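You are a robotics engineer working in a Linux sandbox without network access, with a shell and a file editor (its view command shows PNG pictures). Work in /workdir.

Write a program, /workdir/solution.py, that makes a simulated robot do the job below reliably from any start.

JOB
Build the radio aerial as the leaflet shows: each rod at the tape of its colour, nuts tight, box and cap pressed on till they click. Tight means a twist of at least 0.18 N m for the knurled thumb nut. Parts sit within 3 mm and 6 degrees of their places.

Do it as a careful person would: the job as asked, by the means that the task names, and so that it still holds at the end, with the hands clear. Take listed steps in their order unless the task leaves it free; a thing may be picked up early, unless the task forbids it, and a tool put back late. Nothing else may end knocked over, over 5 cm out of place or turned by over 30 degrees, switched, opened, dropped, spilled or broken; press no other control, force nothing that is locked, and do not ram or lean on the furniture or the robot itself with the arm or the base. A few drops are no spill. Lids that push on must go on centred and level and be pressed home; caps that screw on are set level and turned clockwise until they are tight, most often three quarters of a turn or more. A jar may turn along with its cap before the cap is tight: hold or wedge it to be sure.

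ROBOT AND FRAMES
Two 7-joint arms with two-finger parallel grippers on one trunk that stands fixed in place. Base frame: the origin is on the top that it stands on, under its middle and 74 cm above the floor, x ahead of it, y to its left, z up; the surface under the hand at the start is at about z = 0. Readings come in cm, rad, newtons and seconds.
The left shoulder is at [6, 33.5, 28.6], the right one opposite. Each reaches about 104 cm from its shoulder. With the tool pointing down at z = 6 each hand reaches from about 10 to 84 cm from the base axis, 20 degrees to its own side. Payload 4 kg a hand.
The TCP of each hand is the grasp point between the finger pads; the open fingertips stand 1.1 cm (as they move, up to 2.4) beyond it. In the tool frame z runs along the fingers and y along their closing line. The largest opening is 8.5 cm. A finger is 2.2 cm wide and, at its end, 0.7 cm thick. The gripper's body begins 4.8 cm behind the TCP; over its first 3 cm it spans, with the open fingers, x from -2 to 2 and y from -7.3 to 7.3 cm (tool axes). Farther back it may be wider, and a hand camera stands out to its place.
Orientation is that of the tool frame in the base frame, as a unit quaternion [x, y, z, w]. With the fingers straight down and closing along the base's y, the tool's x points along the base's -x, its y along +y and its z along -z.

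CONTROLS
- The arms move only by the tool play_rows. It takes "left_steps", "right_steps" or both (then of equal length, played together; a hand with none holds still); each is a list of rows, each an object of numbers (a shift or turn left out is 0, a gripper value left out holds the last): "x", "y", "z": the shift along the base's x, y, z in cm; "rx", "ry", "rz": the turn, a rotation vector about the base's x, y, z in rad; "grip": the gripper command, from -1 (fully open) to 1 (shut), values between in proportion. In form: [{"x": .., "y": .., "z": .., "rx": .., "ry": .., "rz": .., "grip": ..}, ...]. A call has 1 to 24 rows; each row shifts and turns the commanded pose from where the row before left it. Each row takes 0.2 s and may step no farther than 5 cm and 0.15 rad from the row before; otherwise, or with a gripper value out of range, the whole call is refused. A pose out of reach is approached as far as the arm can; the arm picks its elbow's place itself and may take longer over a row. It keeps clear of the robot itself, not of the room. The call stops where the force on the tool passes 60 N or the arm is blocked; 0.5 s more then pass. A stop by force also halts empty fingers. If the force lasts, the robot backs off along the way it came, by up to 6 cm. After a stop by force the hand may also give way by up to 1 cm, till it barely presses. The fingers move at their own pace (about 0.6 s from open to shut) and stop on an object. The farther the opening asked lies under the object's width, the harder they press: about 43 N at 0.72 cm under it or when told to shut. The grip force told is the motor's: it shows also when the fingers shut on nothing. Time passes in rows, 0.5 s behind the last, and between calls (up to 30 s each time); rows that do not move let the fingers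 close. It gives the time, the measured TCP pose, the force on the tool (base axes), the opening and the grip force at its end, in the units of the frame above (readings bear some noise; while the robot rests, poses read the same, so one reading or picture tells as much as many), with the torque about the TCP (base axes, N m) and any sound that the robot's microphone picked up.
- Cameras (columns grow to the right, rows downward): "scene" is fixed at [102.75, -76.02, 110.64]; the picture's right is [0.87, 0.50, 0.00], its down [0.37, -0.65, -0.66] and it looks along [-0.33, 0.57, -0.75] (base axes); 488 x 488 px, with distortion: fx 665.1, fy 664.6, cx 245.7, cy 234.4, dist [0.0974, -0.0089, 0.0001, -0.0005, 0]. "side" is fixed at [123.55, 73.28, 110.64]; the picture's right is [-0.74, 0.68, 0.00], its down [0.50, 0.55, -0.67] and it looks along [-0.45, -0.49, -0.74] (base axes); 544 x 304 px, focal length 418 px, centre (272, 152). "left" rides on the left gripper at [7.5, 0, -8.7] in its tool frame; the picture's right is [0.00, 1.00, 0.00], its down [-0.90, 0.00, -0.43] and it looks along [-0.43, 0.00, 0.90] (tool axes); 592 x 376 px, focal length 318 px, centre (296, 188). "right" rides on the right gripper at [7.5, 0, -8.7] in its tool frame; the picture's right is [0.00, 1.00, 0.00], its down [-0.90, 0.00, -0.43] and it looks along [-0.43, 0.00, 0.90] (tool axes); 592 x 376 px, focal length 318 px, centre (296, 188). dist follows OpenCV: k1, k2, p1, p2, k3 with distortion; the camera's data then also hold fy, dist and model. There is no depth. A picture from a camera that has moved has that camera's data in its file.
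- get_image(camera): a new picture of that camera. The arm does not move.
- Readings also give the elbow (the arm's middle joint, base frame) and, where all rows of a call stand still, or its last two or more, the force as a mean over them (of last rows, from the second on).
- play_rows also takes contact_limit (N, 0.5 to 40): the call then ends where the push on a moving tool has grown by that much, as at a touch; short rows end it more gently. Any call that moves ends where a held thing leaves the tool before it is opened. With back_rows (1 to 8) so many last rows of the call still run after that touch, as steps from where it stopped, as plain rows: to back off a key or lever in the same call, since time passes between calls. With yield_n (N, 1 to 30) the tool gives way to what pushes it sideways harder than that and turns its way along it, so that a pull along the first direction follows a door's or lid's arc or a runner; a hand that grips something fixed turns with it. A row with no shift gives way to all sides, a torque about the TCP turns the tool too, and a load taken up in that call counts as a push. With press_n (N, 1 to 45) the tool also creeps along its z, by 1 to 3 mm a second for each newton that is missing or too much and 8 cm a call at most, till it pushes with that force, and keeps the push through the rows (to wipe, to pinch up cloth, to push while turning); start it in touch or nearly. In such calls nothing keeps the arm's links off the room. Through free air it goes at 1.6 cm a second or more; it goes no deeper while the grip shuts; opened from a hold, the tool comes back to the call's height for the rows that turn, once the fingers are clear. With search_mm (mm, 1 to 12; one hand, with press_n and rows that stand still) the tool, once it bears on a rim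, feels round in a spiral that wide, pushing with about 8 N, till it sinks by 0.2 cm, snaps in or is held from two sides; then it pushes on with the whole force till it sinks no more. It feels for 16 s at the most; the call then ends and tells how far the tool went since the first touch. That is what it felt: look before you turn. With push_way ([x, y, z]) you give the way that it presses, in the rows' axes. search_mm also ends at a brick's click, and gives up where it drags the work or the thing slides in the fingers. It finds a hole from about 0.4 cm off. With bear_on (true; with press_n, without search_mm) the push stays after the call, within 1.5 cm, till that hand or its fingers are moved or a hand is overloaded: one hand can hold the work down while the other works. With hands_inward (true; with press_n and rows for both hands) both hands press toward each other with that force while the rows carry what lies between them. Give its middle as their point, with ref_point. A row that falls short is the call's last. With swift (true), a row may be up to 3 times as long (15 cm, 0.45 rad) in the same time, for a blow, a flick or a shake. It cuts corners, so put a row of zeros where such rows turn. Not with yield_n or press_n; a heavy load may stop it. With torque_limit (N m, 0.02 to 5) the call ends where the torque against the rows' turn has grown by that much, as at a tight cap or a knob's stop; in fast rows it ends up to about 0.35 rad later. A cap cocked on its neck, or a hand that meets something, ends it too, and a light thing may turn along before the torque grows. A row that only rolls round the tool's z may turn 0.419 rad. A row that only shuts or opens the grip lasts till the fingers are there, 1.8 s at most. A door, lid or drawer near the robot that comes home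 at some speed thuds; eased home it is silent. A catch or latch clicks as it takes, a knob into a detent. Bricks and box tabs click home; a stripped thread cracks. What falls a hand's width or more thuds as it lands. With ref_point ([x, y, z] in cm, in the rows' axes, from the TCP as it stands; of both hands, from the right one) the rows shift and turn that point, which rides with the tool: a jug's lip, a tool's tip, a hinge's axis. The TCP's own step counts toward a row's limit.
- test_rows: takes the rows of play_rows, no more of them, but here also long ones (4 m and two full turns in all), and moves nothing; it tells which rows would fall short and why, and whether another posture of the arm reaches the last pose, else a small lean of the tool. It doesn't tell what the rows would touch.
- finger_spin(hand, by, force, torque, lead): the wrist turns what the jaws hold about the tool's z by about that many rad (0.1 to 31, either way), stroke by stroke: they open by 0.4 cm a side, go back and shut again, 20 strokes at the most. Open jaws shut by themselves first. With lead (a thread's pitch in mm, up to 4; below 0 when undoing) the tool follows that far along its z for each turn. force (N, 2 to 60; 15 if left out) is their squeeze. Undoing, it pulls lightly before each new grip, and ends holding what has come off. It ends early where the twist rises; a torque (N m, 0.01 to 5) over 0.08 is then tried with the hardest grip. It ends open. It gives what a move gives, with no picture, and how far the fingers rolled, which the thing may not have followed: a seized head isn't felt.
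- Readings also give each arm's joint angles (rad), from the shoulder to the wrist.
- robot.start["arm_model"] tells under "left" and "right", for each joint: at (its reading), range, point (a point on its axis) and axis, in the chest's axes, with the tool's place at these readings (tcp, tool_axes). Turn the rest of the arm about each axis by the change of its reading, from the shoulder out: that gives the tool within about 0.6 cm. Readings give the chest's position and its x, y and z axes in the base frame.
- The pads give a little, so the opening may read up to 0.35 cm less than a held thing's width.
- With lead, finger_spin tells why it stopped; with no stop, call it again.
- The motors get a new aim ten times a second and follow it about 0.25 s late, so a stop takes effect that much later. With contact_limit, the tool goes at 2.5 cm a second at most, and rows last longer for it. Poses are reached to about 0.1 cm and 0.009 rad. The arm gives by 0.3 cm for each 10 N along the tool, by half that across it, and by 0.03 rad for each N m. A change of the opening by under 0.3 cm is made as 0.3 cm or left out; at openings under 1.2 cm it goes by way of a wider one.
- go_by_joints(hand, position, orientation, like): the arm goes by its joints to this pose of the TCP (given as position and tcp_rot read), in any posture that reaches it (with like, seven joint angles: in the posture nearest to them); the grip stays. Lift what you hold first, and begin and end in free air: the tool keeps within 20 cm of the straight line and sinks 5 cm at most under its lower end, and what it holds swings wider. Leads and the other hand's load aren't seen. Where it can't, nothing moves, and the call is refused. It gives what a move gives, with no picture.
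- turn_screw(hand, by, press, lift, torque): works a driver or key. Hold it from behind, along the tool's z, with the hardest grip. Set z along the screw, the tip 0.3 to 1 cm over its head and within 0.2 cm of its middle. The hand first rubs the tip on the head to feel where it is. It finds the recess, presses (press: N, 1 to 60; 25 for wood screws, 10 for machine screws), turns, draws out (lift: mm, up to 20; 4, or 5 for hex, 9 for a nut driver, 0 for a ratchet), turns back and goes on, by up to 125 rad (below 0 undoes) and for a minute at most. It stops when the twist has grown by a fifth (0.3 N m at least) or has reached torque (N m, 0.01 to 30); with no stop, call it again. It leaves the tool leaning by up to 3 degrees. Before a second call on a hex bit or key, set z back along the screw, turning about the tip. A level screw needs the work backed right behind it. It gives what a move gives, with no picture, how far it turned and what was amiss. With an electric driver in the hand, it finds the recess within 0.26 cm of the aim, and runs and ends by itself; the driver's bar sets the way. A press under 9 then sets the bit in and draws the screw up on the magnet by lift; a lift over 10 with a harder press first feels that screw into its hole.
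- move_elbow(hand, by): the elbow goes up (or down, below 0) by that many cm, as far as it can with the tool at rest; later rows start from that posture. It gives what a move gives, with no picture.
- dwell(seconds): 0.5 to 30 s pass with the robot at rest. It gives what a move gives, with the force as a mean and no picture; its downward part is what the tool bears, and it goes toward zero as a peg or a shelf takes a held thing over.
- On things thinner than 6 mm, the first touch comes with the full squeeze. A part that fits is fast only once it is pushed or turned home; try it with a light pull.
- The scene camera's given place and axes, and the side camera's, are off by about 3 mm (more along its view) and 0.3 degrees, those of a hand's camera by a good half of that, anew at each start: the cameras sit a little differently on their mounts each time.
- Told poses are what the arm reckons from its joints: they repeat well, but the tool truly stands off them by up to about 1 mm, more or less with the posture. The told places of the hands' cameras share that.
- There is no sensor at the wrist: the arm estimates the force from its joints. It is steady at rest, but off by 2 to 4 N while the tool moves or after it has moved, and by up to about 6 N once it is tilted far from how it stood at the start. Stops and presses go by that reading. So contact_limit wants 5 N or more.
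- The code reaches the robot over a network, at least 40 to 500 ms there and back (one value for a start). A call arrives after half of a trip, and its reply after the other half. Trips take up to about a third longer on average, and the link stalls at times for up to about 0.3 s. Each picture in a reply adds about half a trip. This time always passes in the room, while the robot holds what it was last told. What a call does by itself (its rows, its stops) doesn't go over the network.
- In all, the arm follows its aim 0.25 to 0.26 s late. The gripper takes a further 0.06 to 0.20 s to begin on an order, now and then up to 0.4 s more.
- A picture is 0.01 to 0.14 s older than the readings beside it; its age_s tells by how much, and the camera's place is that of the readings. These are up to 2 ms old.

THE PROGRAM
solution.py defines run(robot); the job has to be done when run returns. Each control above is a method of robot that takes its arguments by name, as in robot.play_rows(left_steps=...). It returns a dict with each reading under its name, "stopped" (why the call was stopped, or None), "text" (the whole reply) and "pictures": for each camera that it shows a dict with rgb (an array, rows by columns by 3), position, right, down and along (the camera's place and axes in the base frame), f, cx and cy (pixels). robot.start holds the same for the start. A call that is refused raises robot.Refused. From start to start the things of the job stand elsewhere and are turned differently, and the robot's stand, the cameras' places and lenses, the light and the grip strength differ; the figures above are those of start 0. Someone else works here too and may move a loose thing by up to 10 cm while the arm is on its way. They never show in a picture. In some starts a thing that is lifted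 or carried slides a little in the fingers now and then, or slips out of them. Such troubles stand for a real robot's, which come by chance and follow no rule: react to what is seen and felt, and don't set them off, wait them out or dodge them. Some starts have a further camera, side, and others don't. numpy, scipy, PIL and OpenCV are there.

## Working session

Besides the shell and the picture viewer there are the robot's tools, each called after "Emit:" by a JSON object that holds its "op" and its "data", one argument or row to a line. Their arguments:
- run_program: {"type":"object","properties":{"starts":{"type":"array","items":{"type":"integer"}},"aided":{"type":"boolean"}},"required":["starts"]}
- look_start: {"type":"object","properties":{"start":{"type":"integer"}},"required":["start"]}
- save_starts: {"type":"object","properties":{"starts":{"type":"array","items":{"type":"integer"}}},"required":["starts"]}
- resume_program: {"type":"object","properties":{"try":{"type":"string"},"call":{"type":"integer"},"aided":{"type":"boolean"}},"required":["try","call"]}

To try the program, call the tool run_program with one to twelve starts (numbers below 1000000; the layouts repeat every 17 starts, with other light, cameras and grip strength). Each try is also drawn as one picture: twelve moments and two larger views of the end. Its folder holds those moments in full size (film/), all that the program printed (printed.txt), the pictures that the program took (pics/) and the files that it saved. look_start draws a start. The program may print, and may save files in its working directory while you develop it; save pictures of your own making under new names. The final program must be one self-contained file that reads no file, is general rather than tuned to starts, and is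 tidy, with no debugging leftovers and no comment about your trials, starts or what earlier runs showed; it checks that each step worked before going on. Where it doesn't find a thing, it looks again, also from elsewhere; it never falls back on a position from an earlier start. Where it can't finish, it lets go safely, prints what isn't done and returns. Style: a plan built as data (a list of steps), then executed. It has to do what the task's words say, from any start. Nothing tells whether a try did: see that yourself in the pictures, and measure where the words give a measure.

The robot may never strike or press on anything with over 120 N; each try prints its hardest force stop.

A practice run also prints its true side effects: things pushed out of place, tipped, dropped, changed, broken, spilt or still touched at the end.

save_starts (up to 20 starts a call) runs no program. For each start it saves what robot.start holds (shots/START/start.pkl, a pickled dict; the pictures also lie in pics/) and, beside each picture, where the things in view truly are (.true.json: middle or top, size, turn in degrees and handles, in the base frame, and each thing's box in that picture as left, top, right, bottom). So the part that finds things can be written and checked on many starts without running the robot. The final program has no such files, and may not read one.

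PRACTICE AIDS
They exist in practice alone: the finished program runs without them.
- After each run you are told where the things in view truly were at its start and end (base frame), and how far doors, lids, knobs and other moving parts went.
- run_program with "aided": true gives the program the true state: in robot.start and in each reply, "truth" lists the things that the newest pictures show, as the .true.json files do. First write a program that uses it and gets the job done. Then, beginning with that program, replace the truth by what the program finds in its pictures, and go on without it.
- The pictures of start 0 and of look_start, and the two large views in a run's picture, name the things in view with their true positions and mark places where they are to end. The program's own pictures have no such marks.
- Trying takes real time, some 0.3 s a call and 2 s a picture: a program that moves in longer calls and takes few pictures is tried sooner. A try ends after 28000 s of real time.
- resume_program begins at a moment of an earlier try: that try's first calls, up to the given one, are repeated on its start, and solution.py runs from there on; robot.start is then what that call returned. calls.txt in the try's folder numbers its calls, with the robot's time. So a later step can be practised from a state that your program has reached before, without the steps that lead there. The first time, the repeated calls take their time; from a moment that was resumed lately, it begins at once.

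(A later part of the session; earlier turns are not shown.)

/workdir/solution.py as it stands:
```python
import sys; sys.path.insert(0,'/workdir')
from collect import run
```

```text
right [68.6 -4.3 12.5] err [-0.09 -0.19 -0.03] 0.003 [0.314, 1.143, -0.469, 0.583, 0.428, 1.473, 1.913] [42.48, -21.79, 46.3] 26.7
right [ 71.8 -11.2  12.5] err [ 0.03  0.12 -0.08] 0.012 [0.218, 1.171, -0.456, 0.513, 0.408, 1.504, 1.932] [43.89, -25.2, 45.2] 27.7
right [ 71.8 -11.2  12.5] err [ 0.   -0.05  0.07] 0.009 [0.194, 1.166, -0.56, 0.553, 0.517, 1.491, 2.794] [43.91, -26.19, 45.51] 29.8
right [ 73.5 -18.   12.5] err [-0.07 -0.08 -0.12] 0.005 [0.091, 1.164, -0.546, 0.557, 0.497, 1.489, 2.793] [44.41, -30.11, 45.52] 31.0
right [ 73.5 -18.   12.5] err [0.1  0.05 0.05] 0.003 [0.117, 1.162, -0.463, 0.529, 0.426, 1.499, 1.92] [44.3, -29.07, 45.51] 33.0
right [ 59.8 -20.4  12.5] err [ 0.08  0.15 -0.05] 0.007 [-0.035, 0.805, -0.503, 1.358, 0.408, 1.08, 1.747] [36.1, -34.7, 58.02] 35.3
right [ 59.8 -20.4  12.5] err [-0.09 -0.13  0.15] 0.005 [-0.148, 0.86, -0.726, 1.358, 0.583, 1.141, 2.538] [37.19, -38.4, 56.31] 38.1
right [ 53.7 -21.6  12.5] err [-0.01 -0.01 -0.05] 0.006 [-0.213, 0.752, -0.75, 1.604, 0.579, 1.018, 2.478] [33.61, -39.69, 59.61] 39.1
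right [ 53.7 -21.6  12.5] err [0.03 0.02 0.  ] 0.008 [-0.091, 0.689, -0.52, 1.6, 0.389, 0.963, 1.724] [32.31, -36.0, 61.3] 41.2
right [ 58.  -15.9  12.5] err [ 0.06 -0.1   0.12] 0.005 [0.033, 0.796, -0.524, 1.379, 0.421, 1.079, 1.749] [35.91, -32.69, 58.2] 43.0
right [ 58.  -15.9  12.5] err [-0.09  0.07 -0.07] 0.004 [-0.068, 0.855, -0.74, 1.388, 0.6, 1.122, 2.51] [37.4, -35.89, 56.52] 45.9
right [49.4 10.1 12.5] err [ 0.01  0.02 -0.08] 0.007 [0.712, 0.881, -0.147, 1.094, 0.119, 1.173, 0.084] [30.88, -12.3, 55.42] 49.9
right [49.4 10.1 12.5] err [ 0.04  0.07 -0.1 ] 0.007 [0.641, 0.899, -0.312, 1.089, 0.262, 1.187, 0.71] [32.7, -13.78, 54.88] 51.6
right [62.9  7.3 12.5] err [-0.02 -0.04  0.08] 0.004 [0.49, 1.199, -0.634, 0.489, 0.583, 1.538, 2.791] [40.79, -15.2, 44.2] 55.2
right [62.9  7.3 12.5] err [-0.03  0.05  0.03] 0.005 [0.511, 1.185, -0.513, 0.489, 0.473, 1.522, 1.915] [40.21, -14.49, 44.69] 57.2
real 61.75903296470642

start 10: the program ran to its end; ended at 54 s after 53 calls; force stops 0; side effects: none; picture: runs/009_start10/film.png
truly, at the start (base frame, cm): rod saddle middle [53.4, -15.0, 2.0], turned -89.0 degrees; red-tipped rod middle [58.0, 43.0, 2.6], turned 90.0 degrees; rod saddle middle [76.3, -16.1, 1.3], turned 157.0 degrees; yellow-tipped rod middle [58.0, 33.4, 2.6], turned 90.0 degrees; rod saddle middle [52.9, 5.4, 2.0], turned -90.0 degrees; green-tipped rod middle [58.0, 47.8, 2.6], turned 90.0 degrees; rod saddle middle [50.5, 11.3, 2.0], turned 132.0 degrees; blue-tipped rod middle [58.0, 38.2, 2.6], turned 90.0 degrees; knurled thumb nut middle [75.0, -27.4, 0.9], turned 96.0 degrees; knurled thumb nut middle [63.6, -23.1, 1.6], turned 176.0 degrees; knurled thumb nut middle [59.0, -24.3, 1.6], turned -107.0 degrees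; knurled thumb nut middle [44.6, -21.8, 1.6], turned 90.0 degrees; feed box middle [50.2, -34.5, 2.7], turned 12.0 degrees; weather cap middle [61.3, -34.2, 1.9], turned 55.0 degrees; aerial leaflet middle [28.7, 16.7, 13.3], turned 91.0 degrees; aerial boom middle [58.0, 8.0, 5.3], turned 90.0 degrees
truly, at the end (base frame, cm): rod saddle middle [53.4, -15.0, 2.0], turned -89.0 degrees; red-tipped rod middle [58.0, 43.0, 2.6], turned 90.0 degrees; rod saddle middle [76.3, -16.1, 1.3], turned 157.0 degrees; yellow-tipped rod middle [58.0, 33.4, 2.6], turned 90.0 degrees; rod saddle middle [52.9, 5.4, 2.0], turned -90.0 degrees; green-tipped rod middle [58.0, 47.8, 2.6], turned 90.0 degrees; rod saddle middle [50.5, 11.3, 2.0], turned 132.0 degrees; blue-tipped rod middle [58.0, 38.2, 2.6], turned 90.0 degrees; knurled thumb nut middle [75.0, -27.4, 0.9], turned 96.0 degrees; knurled thumb nut middle [63.6, -23.1, 1.6], turned 176.0 degrees; knurled thumb nut middle [59.0, -24.3, 1.6], turned -107.0 degrees; knurled thumb nut middle [44.6, -21.8, 1.6], turned 90.0 degrees; feed box middle [50.2, -34.5, 2.7], turned 12.0 degrees; weather cap middle [61.3, -34.2, 1.9], turned 55.0 degrees; aerial boom middle [58.0, 8.0, 5.3], turned 90.0 degrees; aerial board middle [58.0, 8.0, 2.1], turned 90.0 degrees
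.] err [0.03 0.01 0.05] 0.002 [0.155, 0.628, -0.361, 1.04, 0.119, 1.463, 1.112] [30.4, -29.8, 62.7] 17.3
right [58.  1. 13.] err [ 0.05 -0.02 -0.02] 0.002 [0.456, 0.913, -0.283, 1.033, 0.236, 1.222, 0.86] [36.0, -18.92, 54.5] 19.0
right [58. -9. 13.] err [-0.02 -0.06 -0.04] 0.005 [0.105, 0.878, -0.663, 1.264, 0.538, 1.175, 2.351] [38.02, -30.29, 55.7] 22.1
right [ 53.4 -15.   12.5] err [-0.03  0.05  0.06] 0.007 [-0.054, 0.773, -0.724, 1.541, 0.567, 1.044, 2.487] [35.01, -35.3, 58.99] 23.1
right [ 53.4 -15.   12.5] err [ 0.05 -0.06  0.06] 0.006 [0.058, 0.71, -0.503, 1.548, 0.387, 0.981, 1.742] [33.19, -32.11, 60.7] 25.2
right [ 63.6 -23.1  12.5] err [-0.07  0.08 -0.11] 0.005 [-0.049, 0.859, -0.443, 1.222, 0.363, 1.141, 1.812] [37.6, -35.1, 56.29] 27.3
right [ 63.6 -23.1  12.5] err [ 0.01 -0.05  0.05] 0.009 [-0.136, 0.902, -0.649, 1.22, 0.543, 1.185, 2.59] [38.4, -38.1, 55.01] 30.1
right [ 61.3 -34.2  12.5] err [ 0.06 -0.03  0.  ] 0.005 [-0.351, 0.838, -0.628, 1.349, 0.506, 1.117, 2.59] [34.89, -44.31, 57.01] 31.5
right [ 61.3 -34.2  12.5] err [-0.03  0.03  0.  ] 0.005 [-0.241, 0.784, -0.408, 1.361, 0.332, 1.065, 1.812] [34.52, -40.61, 58.59] 33.7
right [ 50.2 -34.5  12.5] err [0.08 0.   0.02] 0.004 [-0.333, 0.579, -0.438, 1.777, 0.311, 0.857, 1.768] [27.39, -41.0, 63.9] 35.8
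right [ 50.2 -34.5  12.5] err [-0.15 -0.05 -0.06] 0.0 [-0.478, 0.634, -0.667, 1.78, 0.487, 0.899, 2.515] [27.49, -44.91, 62.68] 38.6
right [ 75.  -27.4  12.5] err [0.08 0.06 0.04] 0.003 [-0.045, 1.18, -0.597, 0.531, 0.548, 1.511, 2.786] [44.69, -35.41, 44.99] 40.9
right [ 75.  -27.4  12.5] err [ 0.02  0.   -0.04] 0.006 [-0.023, 1.162, -0.468, 0.538, 0.431, 1.494, 1.923] [44.52, -34.51, 45.59] 43.0
right [ 74.4 -16.6  12.5] err [-0.03 -0.07  0.08] 0.003 [0.152, 1.21, -0.469, 0.415, 0.435, 1.557, 1.946] [44.9, -27.7, 43.69] 44.3
right [ 74.4 -16.6  12.5] err [-0.05  0.   -0.11] 0.006 [0.141, 1.222, -0.552, 0.412, 0.51, 1.566, 2.831] [45.1, -28.13, 43.29] 46.4
right [52.9  5.4 12.5] err [0.   0.02 0.13] 0.011 [0.466, 0.918, -0.504, 1.11, 0.433, 1.215, 1.78] [35.99, -18.62, 54.38] 48.5
right [52.9  5.4 12.5] err [-0.04  0.09 -0.12] 0.01 [0.38, 0.97, -0.709, 1.108, 0.593, 1.257, 2.604] [38.31, -20.81, 52.71] 50.6
right [50.5 11.3 12.5] err [ 0.1  -0.04  0.07] 0.008 [0.513, 1.021, -0.707, 0.981, 0.609, 1.326, 2.62] [37.41, -16.1, 50.91] 51.7
right [50.5 11.3 12.5] err [-0.06  0.07 -0.07] 0.003 [0.574, 0.976, -0.525, 0.997, 0.452, 1.271, 1.798] [35.4, -14.71, 52.5] 53.7
real 61.31358313560486

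start 12: the program ran to its end; ended at 72 s after 49 calls; force stops 0; side effects: none; picture: runs/009_start12/film.png
truly, at the start (base frame, cm): rod saddle middle [68.8, 0.0, 2.0], turned 50.0 degrees; red-tipped rod middle [53.0, 48.0, 2.6], turned 90.0 degrees; rod saddle middle [50.9, -18.6, 2.0], turned 64.0 degrees; yellow-tipped rod middle [53.0, 38.4, 2.6], turned 90.0 degrees; rod saddle middle [58.2, -2.2, 2.0], turned 161.0 degrees; green-tipped rod middle [53.0, 52.8, 2.6], turned 90.0 degrees; rod saddle middle [22.0, -9.8, 1.1], turned -92.0 degrees; blue-tipped rod middle [53.0, 43.2, 2.6], turned 90.0 degrees; knurled thumb nut middle [68.1, -21.6, 1.6], turned -14.0 degrees; knurled thumb nut middle [55.9, -22.0, 1.6], turned -86.0 degrees; knurled thumb nut middle [51.5, -13.4, 1.6], turned -123.0 degrees; knurled thumb nut middle [43.6, -11.6, 1.6], turned 178.0 degrees; feed box middle [45.5, -30.8, 2.5], turned -160.0 degrees; weather cap middle [56.1, -32.6, 1.2], turned 179.0 degrees; aerial boom middle [53.0, 13.0, 5.3], turned 90.0 degrees; aerial leaflet middle [23.7, 23.1, 13.3], turned 89.0 degrees
truly, at the end (base frame, cm): rod saddle middle [68.8, 0.0, 2.0], turned 50.0 degrees; red-tipped rod middle [53.0, 48.0, 2.6], turned 90.0 degrees; rod saddle middle [50.9, -18.6, 2.0], turned 64.0 degrees; yellow-tipped rod middle [53.0, 38.4, 2.6], turned 90.0 degrees; rod saddle middle [58.2, -2.2, 2.0], turned 161.0 degrees; green-tipped rod middle [53.0, 52.8, 2.6], turned 90.0 degrees; rod saddle middle [22.0, -9.8, 1.1], turned -92.0 degrees; blue-tipped rod middle [53.0, 43.2, 2.6], turned 90.0 degrees; knurled thumb nut middle [68.1, -21.6, 1.6], turned -14.0 degrees; knurled thumb nut middle [55.9, -22.0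, 1.6], turned -86.0 degrees; knurled thumb nut middle [51.5, -13.4, 1.6], turned -123.0 degrees; knurled thumb nut middle [43.6, -11.6, 1.6], turned 178.0 degrees; feed box middle [45.5, -30.8, 2.5], turned -160.0 degrees; weather cap middle [56.1, -32.6, 1.2], turned 179.0 degrees; aerial leaflet middle [23.7, 23.1, 13.3], turned 89.0 degrees; aerial boom middle [53.0, 13.0, 5.3], turned 90.0 degrees
rr [0.02 0.13 0.06] 0.005 [-0.435, 0.426, -1.196, 1.482, 0.113, 1.7, 2.176] [20.9, -40.99, 67.1] 21.0
right [53. -7. 30.] err [-0.21 -0.09  0.04] 0.006 [0.11, 0.597, -0.648, 1.176, 0.267, 1.405, 0.881] [29.3, -31.1, 63.59] 25.6
right [53.  6. 13.] err [ 0.08  0.11 -0.12] 0.006 [0.466, 0.935, -0.529, 1.07, 0.447, 1.244, 0.614] [36.41, -18.39, 53.77] 28.0
right [53. -4. 13.] err [-0.07 -0.06  0.04] 0.008 [0.106, 0.913, -0.892, 1.354, 0.714, 1.204, 2.087] [38.89, -30.2, 54.69] 31.6
right [58.2 -2.2 12.5] err [0.02 0.   0.  ] 0.003 [0.162, 1.04, -0.927, 1.103, 0.789, 1.337, 2.498] [41.69, -28.02, 50.32] 33.8
right [58.2 -2.2 12.5] err [ 0.06 -0.03  0.03] 0.006 [0.215, 0.99, -0.764, 1.094, 0.648, 1.29, 1.669] [40.3, -26.31, 52.1] 36.7
right [67.9 -0.5 12.5] err [ 0.   -0.02 -0.02] 0.008 [0.356, 1.22, -0.705, 0.463, 0.658, 1.557, 1.887] [43.12, -19.92, 43.4] 39.5
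right [67.9 -0.5 12.5] err [-0.09  0.01 -0.06] 0.012 [0.346, 1.232, -0.775, 0.459, 0.716, 1.571, 2.759] [43.39, -20.29, 43.01] 43.1
right [ 68.1 -21.6  12.5] err [0.06 0.2  0.01] 0.012 [-0.103, 1.052, -0.794, 0.962, 0.693, 1.36, 2.599] [41.99, -37.49, 49.81] 46.3
right [ 68.1 -21.6  12.5] err [-0.02 -0.18  0.  ] 0.006 [-0.073, 1.005, -0.646, 0.983, 0.552, 1.299, 1.758] [41.19, -36.21, 51.4] 50.0
right [ 55.9 -22.   12.5] err [-0.08 -0.05  0.02] 0.008 [-0.178, 0.763, -0.681, 1.534, 0.538, 1.031, 1.616] [34.19, -38.8, 59.3] 52.0
right [ 55.9 -22.   12.5] err [ 0.07  0.05 -0.02] 0.003 [-0.281, 0.859, -0.915, 1.515, 0.723, 1.133, 2.388] [36.11, -42.5, 56.41] 54.8
right [ 50.9 -18.6  12.5] err [-0.01  0.01  0.06] 0.008 [-0.239, 0.796, -0.942, 1.665, 0.73, 1.073, 2.332] [34.69, -40.78, 58.4] 56.7
right [ 50.9 -18.6  12.5] err [ 0.    0.06 -0.02] 0.006 [-0.138, 0.705, -0.719, 1.674, 0.543, 0.967, 1.581] [32.59, -37.39, 60.9] 59.5
right [ 45.5 -30.8  12.5] err [ 0.08  0.01 -0.07] 0.008 [-0.436, 0.557, -0.695, 1.93, 0.483, 0.822, 1.595] [25.61, -42.91, 64.49] 62.3
right [ 45.5 -30.8  12.5] err [-0.05 -0.09  0.03] 0.005 [-0.581, 0.648, -0.937, 1.929, 0.661, 0.908, 2.314] [26.39, -47.39, 62.51] 65.9
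right [ 56.1 -32.6  12.5] err [ 0.03  0.06 -0.04] 0.006 [-0.48, 0.822, -0.866, 1.553, 0.677, 1.094, 2.409] [32.7, -47.7, 57.61] 67.9
right [ 56.1 -32.6  12.5] err [-0.07  0.01  0.08] 0.007 [-0.379, 0.74, -0.656, 1.564, 0.511, 1.016, 1.635] [31.8, -44.0, 59.89] 70.8
skip {'name': 'rod saddle', 'centre': [22.0, -9.8, 1.1], 'size': [2.6, 3.6, 2.2], 'yaw': -92.0, 'tilt': 0, 'foot_top_z': [0.0, 2.2]}
real 74.83991432189941

start 15: the program ran to its end; ended at 54 s after 49 calls; force stops 0; side effects: none; picture: runs/009_start15/film.png
truly, at the start (base frame, cm): rod saddle middle [74.8, -15.9, 1.6], turned 100.0 degrees; red-tipped rod middle [58.0, 43.0, 2.6], turned 90.0 degrees; rod saddle middle [68.3, 2.9, 2.0], turned -126.0 degrees; yellow-tipped rod middle [58.0, 33.4, 2.6], turned 90.0 degrees; rod saddle middle [75.1, -0.1, 1.6], turned 49.0 degrees; green-tipped rod middle [58.0, 47.8, 2.6], turned 90.0 degrees; rod saddle middle [31.8, -16.1, 1.1], turned -166.0 degrees; blue-tipped rod middle [58.0, 38.2, 2.6], turned 90.0 degrees; knurled thumb nut middle [70.3, -28.5, 1.6], turned 137.0 degrees; knurled thumb nut middle [58.4, -15.3, 1.6], turned 123.0 degrees; knurled thumb nut middle [54.5, -25.5, 1.6], turned 90.0 degrees; knurled thumb nut middle [45.2, -27.8, 1.6], turned -127.0 degrees; feed box middle [53.0, -31.5, 3.4], turned 90.0 degrees; weather cap middle [58.3, -33.4, 1.9], turned -61.0 degrees; aerial leaflet middle [27.3, 11.7, 13.3], turned 92.0 degrees; aerial boom middle [58.0, 8.0, 5.3], turned 90.0 degrees
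truly, at the end (base frame, cm): rod saddle middle [74.8, -15.9, 1.6], turned 100.0 degrees; red-tipped rod middle [58.0, 43.0, 2.6], turned 90.0 degrees; rod saddle middle [68.3, 2.9, 2.0], turned -126.0 degrees; yellow-tipped rod middle [58.0, 33.4, 2.6], turned 90.0 degrees; rod saddle middle [75.1, -0.1, 1.6], turned 49.0 degrees; green-tipped rod middle [58.0, 47.8, 2.6], turned 90.0 degrees; rod saddle middle [31.8, -16.1, 1.1], turned -166.0 degrees; blue-tipped rod middle [58.0, 38.2, 2.6], turned 90.0 degrees; knurled thumb nut middle [70.3, -28.5, 1.6], turned 137.0 degrees; knurled thumb nut middle [58.4, -15.3, 1.6], turned 123.0 degrees; knurled thumb nut middle [54.5, -25.5, 1.6], turned 90.0 degrees; knurled thumb nut middle [45.2, -27.8, 1.6], turned -127.0 degrees; feed box middle [53.0, -31.5, 3.4], turned 90.0 degrees; weather cap middle [58.3, -33.4, 1.9], turned -61.0 degrees; aerial boom middle [58.0, 8.0, 5.3], turned 90.0 degrees; aerial board middle [58.0, 8.0, 2.1], turned 90.0 degrees
[-0.09 -0.02  0.  ] 0.004 [-0.3, 0.38, -0.759, 1.386, 0.051, 1.758, 2.482] [20.3, -38.21, 67.8] 15.2
right [ 58. -12.  30.] err [-0.04 -0.05 -0.04] 0.002 [0.15, 0.628, -0.37, 1.045, 0.124, 1.459, 1.11] [30.28, -29.91, 62.8] 18.5
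right [58.  1. 13.] err [ 0.1  -0.02  0.09] 0.006 [0.456, 0.916, -0.286, 1.023, 0.243, 1.236, 0.855] [36.12, -18.79, 54.3] 20.3
right [58. -9. 13.] err [-0.09  0.   -0.01] 0.005 [0.106, 0.878, -0.668, 1.265, 0.543, 1.178, 2.346] [38.01, -30.29, 55.69] 23.4
right [ 58.4 -15.3  12.5] err [-0.03  0.01 -0.03] 0.008 [-0.047, 0.857, -0.712, 1.361, 0.571, 1.127, 2.545] [37.48, -35.2, 56.41] 24.6
right [ 58.4 -15.3  12.5] err [-0.03  0.   -0.08] 0.01 [0.059, 0.806, -0.492, 1.351, 0.391, 1.087, 1.765] [36.11, -31.81, 57.9] 26.8
right [ 53.  -31.5  12.5] err [0.1  0.02 0.06] 0.006 [-0.257, 0.63, -0.449, 1.682, 0.337, 0.904, 1.754] [29.61, -39.77, 62.69] 29.2
right [ 53.  -31.5  12.5] err [ 0.02  0.02 -0.04] 0.005 [-0.398, 0.696, -0.691, 1.674, 0.525, 0.967, 2.499] [30.3, -43.98, 61.09] 31.5
right [ 58.3 -33.4  12.5] err [0.   0.04 0.01] 0.009 [-0.389, 0.791, -0.672, 1.475, 0.52, 1.063, 2.55] [33.2, -44.89, 58.51] 32.7
right [ 58.3 -33.4  12.5] err [-0.05 -0.13 -0.04] 0.004 [-0.267, 0.731, -0.442, 1.482, 0.346, 1.009, 1.782] [32.71, -40.88, 60.11] 35.7
right [ 70.3 -28.5  12.5] err [ 0.03 -0.06  0.13] 0.004 [-0.087, 1.0, -0.428, 0.897, 0.374, 1.307, 1.864] [41.1, -36.69, 51.6] 37.9
right [ 70.3 -28.5  12.5] err [ 0.02  0.17 -0.08] 0.004 [-0.141, 1.035, -0.599, 0.89, 0.522, 1.34, 2.691] [41.6, -38.7, 50.4] 41.0
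right [ 73.8 -16.1  12.5] err [ 0.06 -0.19  0.04] 0.007 [0.126, 1.201, -0.593, 0.473, 0.545, 1.536, 2.812] [44.89, -28.78, 44.11] 43.2
right [ 73.8 -16.1  12.5] err [-0.05  0.04 -0.1 ] 0.005 [0.154, 1.197, -0.476, 0.454, 0.438, 1.541, 1.939] [44.71, -27.61, 44.18] 45.6
right [69.2 -2.9 12.5] err [-0.03  0.1   0.06] 0.006 [0.36, 1.204, -0.478, 0.435, 0.447, 1.552, 1.939] [42.88, -19.82, 44.0] 47.2
right [69.2 -2.9 12.5] err [-0.09  0.1  -0.19] 0.007 [0.342, 1.213, -0.565, 0.443, 0.522, 1.553, 2.815] [43.18, -20.41, 43.59] 50.3
right [66.6  1.9 12.5] err [ 0.06 -0.07  0.11] 0.008 [0.41, 1.196, -0.569, 0.476, 0.527, 1.531, 2.813] [42.01, -18.0, 44.32] 51.5
right [66.6  1.9 12.5] err [-0.03 -0.   -0.12] 0.009 [0.431, 1.19, -0.454, 0.468, 0.415, 1.525, 1.932] [41.61, -17.31, 44.52] 53.8
skip {'name': 'rod saddle', 'centre': [31.8, -16.1, 1.1], 'size': [2.6, 3.6, 2.2], 'yaw': -166.0, 'tilt': 0, 'foot_top_z': [0.0, 2.2]}
real 60.8813579082489

start 5: the program ran to its end; ended at 57 s after 53 calls; force stops 0; side effects: none; picture: runs/009_start5/film.png
truly, at the start (base frame, cm): rod saddle middle [61.1, -37.3, 2.0], turned -129.0 degrees; red-tipped rod middle [48.0, 38.0, 2.6], turned 90.0 degrees; rod saddle middle [58.0, 0.6, 2.0], turned 66.0 degrees; yellow-tipped rod middle [48.0, 28.4, 2.6], turned 90.0 degrees; rod saddle middle [62.7, -12.4, 2.0], turned 19.0 degrees; green-tipped rod middle [48.0, 42.8, 2.6], turned 90.0 degrees; rod saddle middle [38.5, -13.7, 2.0], turned -64.0 degrees; blue-tipped rod middle [48.0, 33.2, 2.6], turned 90.0 degrees; knurled thumb nut middle [62.2, -25.6, 1.6], turned 173.0 degrees; knurled thumb nut middle [49.3, -30.2, 1.6], turned -20.0 degrees; knurled thumb nut middle [42.5, -30.1, 1.6], turned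 -103.0 degrees; knurled thumb nut middle [30.0, -29.7, 0.7], turned 69.0 degrees; feed box middle [38.9, -39.3, 2.7], turned 26.0 degrees; weather cap middle [53.6, -39.4, 1.9], turned -21.0 degrees; aerial boom middle [48.0, 3.0, 5.3], turned 90.0 degrees; aerial board middle [48.0, 3.0, 2.1], turned 90.0 degrees
truly, at the end (base frame, cm): rod saddle middle [61.1, -37.3, 2.0], turned -129.0 degrees; red-tipped rod middle [48.0, 38.0, 2.6], turned 90.0 degrees; rod saddle middle [58.0, 0.6, 2.0], turned 66.0 degrees; yellow-tipped rod middle [48.0, 28.4, 2.6], turned 90.0 degrees; rod saddle middle [62.7, -12.4, 2.0], turned 19.0 degrees; green-tipped rod middle [48.0, 42.8, 2.6], turned 90.0 degrees; rod saddle middle [38.5, -13.7, 2.0], turned -64.0 degrees; blue-tipped rod middle [48.0, 33.2, 2.6], turned 90.0 degrees; knurled thumb nut middle [62.2, -25.6, 1.6], turned 173.0 degrees; knurled thumb nut middle [49.3, -30.2, 1.6], turned -20.0 degrees; knurled thumb nut middle [42.5, -30.1, 1.6], turned -103.0 degrees; knurled thumb nut middle [30.0, -29.7, 0.7], turned 69.0 degrees; feed box middle [38.9, -39.3, 2.7], turned 26.0 degrees; weather cap middle [53.6, -39.4, 1.9], turned -21.0 degrees; aerial boom middle [48.0, 3.0, 5.3], turned 90.0 degrees; aerial board middle [48.0, 3.0, 2.1], turned 90.0 degrees
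6  0.03 -0.07] 0.012 [2.733, -0.461, 2.14, 1.518, 0.297, 1.314, 0.972] [23.29, -38.9, 66.48] 19.6
right [48. -4. 13.] err [ 0.03 -0.02  0.  ] 0.001 [3.058, -1.119, 1.721, 1.566, 1.114, 1.438, 0.152] [43.49, -34.89, 47.6] 21.8
right [ 48. -14.  13.] err [-0.04 -0.02 -0.07] 0.007 [2.805, -1.264, 1.464, 1.756, 1.255, 1.614, 1.702] [43.99, -45.11, 41.9] 24.8
right [ 38.5 -13.7  12.5] err [ 0.02 -0.03  0.01] 0.006 [2.796, -0.897, 1.737, 2.035, 0.998, 1.166, -0.574] [37.01, -42.81, 55.31] 28.8
right [ 38.5 -13.7  12.5] err [0.   0.04 0.01] 0.005 [2.787, -1.018, 1.613, 2.028, 1.075, 1.302, 0.047] [39.71, -44.1, 51.19] 30.5
right [ 30.  -29.7  12.5] err [ 0.09 -0.03 -0.01] 0.012 [2.344, -1.267, 1.136, 2.428, 1.052, 1.602, 1.398] [34.61, -60.98, 41.69] 33.5
right [ 30.  -29.7  12.5] err [-0.03 -0.03 -0.02] 0.008 [2.274, -1.093, 1.279, 2.423, 1.038, 1.395, 0.616] [30.7, -60.59, 48.49] 35.7
right [ 38.9 -39.3  12.5] err [ 0.01 -0.01  0.02] 0.007 [2.042, -1.196, 1.379, 2.157, 1.15, 1.518, 0.791] [24.6, -67.17, 44.59] 37.2
right [ 38.9 -39.3  12.5] err [0.04 0.03 0.  ] 0.006 [2.075, -1.323, 1.262, 2.164, 1.194, 1.67, 1.611] [26.53, -68.1, 39.5] 39.4
right [ 53.6 -39.4  12.5] err [-0.03 -0.02  0.  ] 0.012 [2.295, -1.37, 1.375, 1.676, 1.342, 1.745, 1.943] [34.0, -63.12, 37.61] 40.8
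right [ 53.6 -39.4  12.5] err [ 0.02 -0.03  0.02] 0.008 [2.279, -1.297, 1.461, 1.688, 1.292, 1.648, 1.073] [33.1, -62.91, 40.62] 43.0
right [ 61.1 -37.3  12.5] err [-0.05  0.07 -0.07] 0.004 [2.449, -1.325, 1.503, 1.401, 1.339, 1.681, 1.244] [37.99, -58.12, 39.5] 44.2
right [ 61.1 -37.3  12.5] err [0.04 0.01 0.09] 0.007 [2.449, -1.368, 1.431, 1.403, 1.389, 1.731, 2.135] [38.29, -58.41, 37.6] 46.4
right [ 62.2 -25.6  12.5] err [ 0.04 -0.03 -0.02] 0.007 [2.69, -1.361, 1.457, 1.332, 1.393, 1.735, 2.171] [43.41, -49.89, 37.91] 47.7
right [ 62.2 -25.6  12.5] err [-0.09 -0.02  0.01] 0.012 [2.672, -1.321, 1.515, 1.36, 1.346, 1.669, 1.267] [42.7, -50.4, 39.59] 49.9
right [ 62.7 -12.4  12.5] err [-0.04  0.05 -0.07] 0.011 [2.972, -1.335, 1.541, 1.161, 1.36, 1.695, 1.4] [46.39, -38.72, 38.99] 51.3
right [ 62.7 -12.4  12.5] err [ 0.11 -0.04  0.05] 0.006 [2.969, -1.363, 1.482, 1.171, 1.414, 1.728, 2.279] [46.6, -38.99, 37.9] 53.6
right [58.   0.6 12.5] err [ 2.8  -7.84  0.03] 0.142 [3.06, -1.257, 1.684, 1.162, 1.237, 1.588, 2.314] [45.8, -35.0, 42.19] 55.3
right [58.   0.6 12.5] err [ 2.74 -7.76 -0.02] 0.744 [3.058, -1.299, 1.607, 1.164, 1.304, 1.637, 2.281] [46.3, -35.2, 40.51] 56.3
real 65.29904365539551
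```

```bash
cd /workdir; for P in $(ls -d runs/* | tail -12); do echo $P $(tail -2 $P/printed.txt | sed -E 's/.*\] //' | tr '\n' ' ') $(stat -c %y $P/solution.py | cut -c12-19) $(stat -c %y $P/printed.txt | cut -c12-19); grep -E "STOP|skip" $P/printed.txt | cut -c1-200; done
```

```text
runs/009_start0 69.4 real 74.92044305801392 01:51:31 01:52:46
runs/009_start1 79.0 real 85.64799475669861 01:51:16 01:52:42
runs/009_start10 53.7 real 61.31358313560486 01:51:16 01:52:18
runs/009_start12 skip {'name': 'rod saddle', 'centre': [22.0, -9.8, 1.1], 'size': [2.6, 3.6, 2.2], 'yaw': -92.0, 'tilt': 0, 'foot_top_z': [0.0, 2.2]} real 74.83991432189941 01:51:31 01:52:47
skip {'name': 'rod saddle', 'centre': [22.0, -9.8, 1.1], 'size': [2.6, 3.6, 2.2], 'yaw': -92.0, 'tilt': 0, 'foot_top_z': [0.0, 2.2]}
runs/009_start15 skip {'name': 'rod saddle', 'centre': [31.8, -16.1, 1.1], 'size': [2.6, 3.6, 2.2], 'yaw': -166.0, 'tilt': 0, 'foot_top_z': [0.0, 2.2]} real 60.8813579082489 01:51:51 01:52:53
skip {'name': 'rod saddle', 'centre': [31.8, -16.1, 1.1], 'size': [2.6, 3.6, 2.2], 'yaw': -166.0, 'tilt': 0, 'foot_top_z': [0.0, 2.2]}
runs/009_start2 52.8 real 61.574920654296875 01:51:50 01:52:52
runs/009_start4 66.3 real 72.23536658287048 01:51:50 01:53:03
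runs/009_start5 56.3 real 65.29904365539551 01:51:32 01:52:38
runs/009_start6 65.7 real 69.46532702445984 01:51:15 01:52:25
runs/009_start7 91.2 real 95.12539482116699 01:51:31 01:53:07
runs/009_start8 52.2 real 59.881455421447754 01:51:50 01:52:51
runs/009_start9 57.2 real 61.75903296470642 01:51:15 01:52:18
```

```bash
cd /workdir; ls; ls runs; cat collect.py; cat dev.py; cat ortho.py; cat mont.py crop.py
```

```text
__pycache__
collect.py
crop.py
dev.py
mont.py
ortho.py
pics
runs
shots
solution.py
start0
truth.py
view
002_start0
003_start0
004_start0
005_start0
006_start0
007_start0
008_start0
009_start0
009_start1
009_start10
009_start12
009_start15
009_start2
009_start4
009_start5
009_start6
009_start7
009_start8
009_start9
import numpy as np, pickle, time
from scipy.spatial.transform import Rotation as Rot
DOWN=np.diag([-1.,1,-1])
def rv(v): return Rot.from_rotvec(v).as_matrix()
def split(R):
    z=R[:,2]; ax=np.cross([0,0,-1.],z); n=np.linalg.norm(ax)
    sw=ax/n*np.arctan2(n,-z[2]) if n>1e-9 else np.zeros(3)
    M=rv(-sw)@R@DOWN
    return sw,np.arctan2(M[1,0],M[0,0])
def tool(yaw,pitch=0): return rv([0,0,yaw])@rv([0,pitch,0])@DOWN
class A:
    def __init__(s,robot): s.robot=robot; s.r=dict(robot.start); s.log=[]
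    def sh(s,h): return np.array([6,33.5 if h=='left' else -33.5,28.6])
    def pose(s,h): return np.array(s.r[h+'_position']),Rot.from_quat(s.r[h+'_tcp_rot']).as_matrix()
    def unwrap(s,h,p,R,want):
        sw,yaw=split(R); w=p-31*R[:,2]-s.sh(h); az=np.arctan2(w[1],w[0]); sg=1 if h=='left' else -1
        c=az+sg*want
        return sw,c+(yaw-c+np.pi)%(2*np.pi)-np.pi
    def rows(s,h,p,R,grip=None):
        p0,R0=s.pose(h); sw0,y0=s.unwrap(h,p0,R0,np.pi-s.r[h+'_joint angles'][6]); sw1,y1=s.unwrap(h,p,R,np.radians(150))
        n=int(max(np.ceil(np.linalg.norm(p-p0)/4.9),np.ceil((np.linalg.norm(sw1-sw0)+abs(y1-y0))/0.145),1)); out=[]; Rp=R0
        for i in range(1,n+1):
            t=i/n; Ri=rv(sw0+t*(sw1-sw0))@tool(y0+t*(y1-y0))
            out.append(dict(zip(['x','y','z','rx','ry','rz'],map(float,np.r_[(p-p0)/n,Rot.from_matrix(Ri@Rp.T).as_rotvec()])))); Rp=Ri
            if grip is not None: out[-1]['grip']=grip
        return out
    def move(s,h,p,R,grip=None):
        p=np.array(p,float)
        for _ in range(40):
            w=p-31*R[:,2]-s.sh(h)
            if np.linalg.norm(w)<72: break
            p[:2]-=0.5*w[:2]/np.linalg.norm(w[:2])
        rows=s.rows(h,p,R,grip)
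        for i in range(0,len(rows),24):
            s.r.update(s.robot.play_rows(**{h+'_steps':rows[i:i+24]}))
            if s.r['stopped']: print('STOP',s.r['stopped']); break
        q,Q=s.pose(h); print(h,np.round(p,1),'err',np.round(q-p,2),round(Rot.from_matrix(Q@R.T).magnitude(),3),s.r[h+'_joint angles'],s.r[h+'_elbow'],s.r['time'])
    def shot(s,h,tag,**kw):
        r=s.robot.get_image(camera=h)
        s.log.append(dict(tag=tag,hand=h,pic=r['pictures'][h],truth=r['truth'],width=s.r.get(h+'_gripper_width'),pos=s.r.get(h+'_position'),rot=s.r.get(h+'_tcp_rot'),**kw))
def run(robot):
    t0=time.time(); a=A(robot); T=robot.start['truth']
    b=[t for t in T if 'boom' in t['name']][0]; yaw=np.radians(b['yaw']); U=np.array([np.cos(yaw),np.sin(yaw),0]); V=np.array([U[1],-U[0],0]); O=np.array(b['centre'][:2]+[0]); y0=yaw-np.pi/2
    B=lambda u,v,z:O+u*U+v*V+[0,0,z]
    G=lambda w:1-2*w/8.5
    a.move('left',B(8,-8,33),tool(y0+0.3)); a.shot('left','survey')
    a.move('left',B(10,-8,33),tool(y0+np.pi/2,0.2),grip=-1); a.shot('left','survey')
    a.move('left',B(14,0,16),tool(y0+np.pi/2),grip=G(3)); a.shot('left','boom')
    a.move('left',B(17,0,13),tool(y0+0.1)); a.shot('left','boom')
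    a.move('left',B(32,-2,14),tool(y0),grip=G(5)); a.shot('left','rack')
    a.move('left',B(30,-8,32),tool(y0+0.3))
    a.move('right',B(-28,-8,34),tool(y0-0.1)); a.shot('right','survey')
    a.move('right',B(-30,-20,36),tool(y0-0.2,0.35)); a.shot('right','survey')
    a.move('right',B(-20,0,30),tool(y0-np.pi/2,0.1)); a.shot('right','survey')
    a.move('right',B(-7,0,13),tool(y0-np.pi/2),grip=G(3)); a.shot('right','boom')
    a.move('right',B(-17,0,13),tool(y0),grip=G(5.5)); a.shot('right','boom')
    parts=[t for t in T if t['name'].split()[-1] in('saddle','nut','box','cap')]
    nuts=[t for t in parts if 'nut' in t['name']]; nuts.sort(key=lambda t:(-t['tilt'],t['centre'][2]))
    parts=[t for t in parts if t not in nuts[2:]]
    while parts:
        p,_=a.pose('right'); t=min(parts,key=lambda t:np.linalg.norm(np.array(t['centre'])-p)); parts.remove(t)
        c=np.array(t['centre']); w=c-a.sh('right'); az=np.arctan2(w[1],w[0])
        v=(c-O)@V; u=(c-O)@U
        if v<-8 and u>-28: ys=[y0-2.2,y0-1.5] if u>-18 and v>-17 else [y0-np.pi,y0-4.0]
        else: ys=[az-0.2,az-1.1]
        if v<-22 and u>-27: print('skip',t); continue
        if abs((split(a.pose('right')[1])[1]-ys[1]+np.pi)%(2*np.pi)-np.pi)<0.45: ys=ys[::-1]
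        for y in ys:
            a.move('right',[c[0],c[1],12.5],tool(y)); a.shot('right','part',part=t)
    pickle.dump(dict(start=robot.start,log=a.log),open('data.pkl','wb')); print('real',time.time()-t0)
import numpy as np, cv2, os, sys, json, pickle
from scipy.spatial.transform import Rotation as Rot
def down(yaw,pitch=0,roll=0): return Rot.from_euler('z',yaw,degrees=True)*Rot.from_euler('y',pitch,degrees=True)*Rot.from_euler('x',roll,degrees=True)*Rot.from_quat([0,1,0,0])
class D:
    def __init__(s,robot): s.robot=robot; s.r=robot.start; s.n=0
    def pose(s,h): return np.array(s.r[h+'_position']),Rot.from_quat(s.r[h+'_tcp_rot'])
    def rep(s,h,tag=''):
        r=s.r; print(tag,'t',r['time'],r[h+'_position'],r[h+'_tcp_rot'],'F',r[h+'_contact_force'],'T',r[h+'_torque'],'w',r[h+'_gripper_width'],r[h+'_gripper_force'],'q',r[h+'_joint angles'],'STOP' if r['stopped'] else '',r['stopped'] or '')
        known=('hardest','stops so','time','left_','right_','chest','left joints','right joints')
        ex=[l for l in r['text'].split('\n') if not l.startswith(known)]
        if ex: print('    ',ex)
    def move(s,h,p,R=None,step=4,grip=None,tag='',**kw):
        p0,R0=s.pose(h); R=R0 if R is None else R; d=np.array(p)-p0; w=(R*R0.inv()).as_rotvec()
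        n=int(max(np.ceil(np.linalg.norm(d)/step),np.ceil(np.linalg.norm(w)/0.14),1))
        row=dict(zip(['x','y','z','rx','ry','rz'],map(float,np.r_[d,w]/n)))
        if grip is not None: row['grip']=grip
        rows=[row]*n
        for i in range(0,n,24):
            s.r=s.robot.play_rows(**{h+'_steps':rows[i:i+24]},**kw)
            if s.r['stopped']: break
        s.rep(h,'move '+tag)
    def grip(s,h,g):
        s.r=s.robot.play_rows(**{h+'_steps':[{'grip':g}]}); s.rep(h,'grip')
    def call(s,h,name,**kw):
        s.r=getattr(s.robot,name)(**kw); s.rep(h,name)
    def shot(s,cam,name):
        r=s.robot.get_image(camera=cam)
        d={k:v for k,v in {**s.r,**r}.items() if k!='pictures'}; d['pic']=r['pictures'][cam]
        pickle.dump(d,open(f'{name}.pkl','wb')); cv2.imwrite(f'{name}.png',d['pic']['rgb'][:,:,::-1]); return d
    def aim(s,h,target,dist,yaw,pitch,v=0.0):
        R=down(yaw,pitch); ray=np.array([-0.43,0,0.9])+v*np.array([-0.9,0,-0.43]); ray/=np.linalg.norm(ray)
        pt=np.array([7.5,0,-8.7])+dist*ray
        s.move(h,np.array(target)-R.apply(pt),R)
    def aimR(s,h,target,dist,R,v=0.0):
        ray=np.array([-0.43,0,0.9])+v*np.array([-0.9,0,-0.43]); ray/=np.linalg.norm(ray)
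        pt=np.array([7.5,0,-8.7])+dist*ray
        s.move(h,np.array(target)-R.apply(pt),R)
    def truth(s,name,near):
        c=[t for t in s.r['truth'] if name in t['name']]
        if not c: print('   no truth',name); return
        t=min(c,key=lambda t:np.linalg.norm(np.array(t['centre'][:2])-near[:2])); print('   TRUTH',t['name'],t['centre'],t['yaw'],t['tilt'],t['foot_top_z']); return t
    def rows(s,h,rows,tag='',**kw):
        s.r=s.robot.play_rows(**{h+'_steps':rows},**kw); s.rep(h,'rows '+tag)
def g(w): return float(np.clip(1-2*w/8.5,-1,1))
import pickle,numpy as np,cv2
from scipy.spatial.transform import Rotation as Rot
def proj(p,X):
    d=np.asarray(X)-p['position']; z=d@p['along']
    return np.stack([p['cx']+p['f']*(d@p['right'])/z,p['cy']+p['f']*(d@p['down'])/z],-1)
def ortho(p,o,e1,e2,a,b,s=100,grid=0.5,gam=1):
    o,e1,e2=map(np.array,(o,e1,e2))
    A,B=np.meshgrid(np.arange(a[0],a[1],1/s),np.arange(b[0],b[1],1/s))
    uv=proj(p,o+A[...,None]*e1+B[...,None]*e2).astype(np.float32)
    im=cv2.remap(p['rgb'][:,:,::-1].copy(),uv[...,0],uv[...,1],cv2.INTER_CUBIC)
    im=(255*(im/255.)**gam).astype(np.uint8)
    for x in np.arange(np.ceil(a[0]/grid)*grid,a[1],grid):
        for y in np.arange(np.ceil(b[0]/grid)*grid,b[1],grid):
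            cv2.circle(im,(int(round((x-a[0])*s)),int(round((y-b[0])*s))),1,(0,0,255),-1)
        if abs(x-round(x))<1e-6: cv2.putText(im,f'{x:.0f}',(int((x-a[0])*s)-5,12),0,0.45,(0,255,255),1)
    for y in np.arange(np.ceil(b[0]),b[1]): cv2.putText(im,f'{y:.0f}',(0,int((y-b[0])*s)+5),0,0.45,(0,255,255),1)
    return im
def L(f): return pickle.load(open(f,'rb'))
import sys,cv2,numpy as np
# usage: mont.py out scale cols files...
out,sc,cols=sys.argv[1],float(sys.argv[2]),int(sys.argv[3])
ims=[]
for f in sys.argv[4:]:
    im=cv2.imread(f); im=cv2.resize(im,None,fx=sc,fy=sc,interpolation=cv2.INTER_CUBIC if sc>1 else cv2.INTER_AREA)
    cv2.putText(im,f.split('/')[-1][:-4],(5,18),0,0.6,(0,255,255),2); ims.append(im)
H=max(i.shape[0] for i in ims);W=max(i.shape[1] for i in ims)
ims=[cv2.copyMakeBorder(i,0,H-i.shape[0],0,W-i.shape[1],0) for i in ims]
while len(ims)%cols: ims.append(ims[0]*0)
cv2.imwrite(out,np.vstack([np.hstack(ims[i:i+cols]) for i in range(0,len(ims),cols)]))
import sys,cv2,numpy as np
# usage: crop.py out scale cols cx cy half files...
out,sc,cols,cx,cy,hf=sys.argv[1],float(sys.argv[2]),*map(int,sys.argv[3:7])
ims=[]
for f in sys.argv[7:]:
    im=cv2.imread(f); im=cv2.copyMakeBorder(im,hf,hf,hf,hf,0)[cy:cy+2*hf,cx:cx+2*hf]
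    if 'sad' in f: im=(255*(im/255.)**0.6).astype(np.uint8)
    im=cv2.resize(im,None,fx=sc,fy=sc,interpolation=cv2.INTER_CUBIC)
    cv2.putText(im,f.split('/')[-1][:-4],(5,18),0,0.6,(0,255,255),2); ims.append(im)
while len(ims)%cols: ims.append(ims[0]*0)
cv2.imwrite(out,np.vstack([np.hstack(ims[i:i+cols]) for i in range(0,len(ims),cols)]))
```

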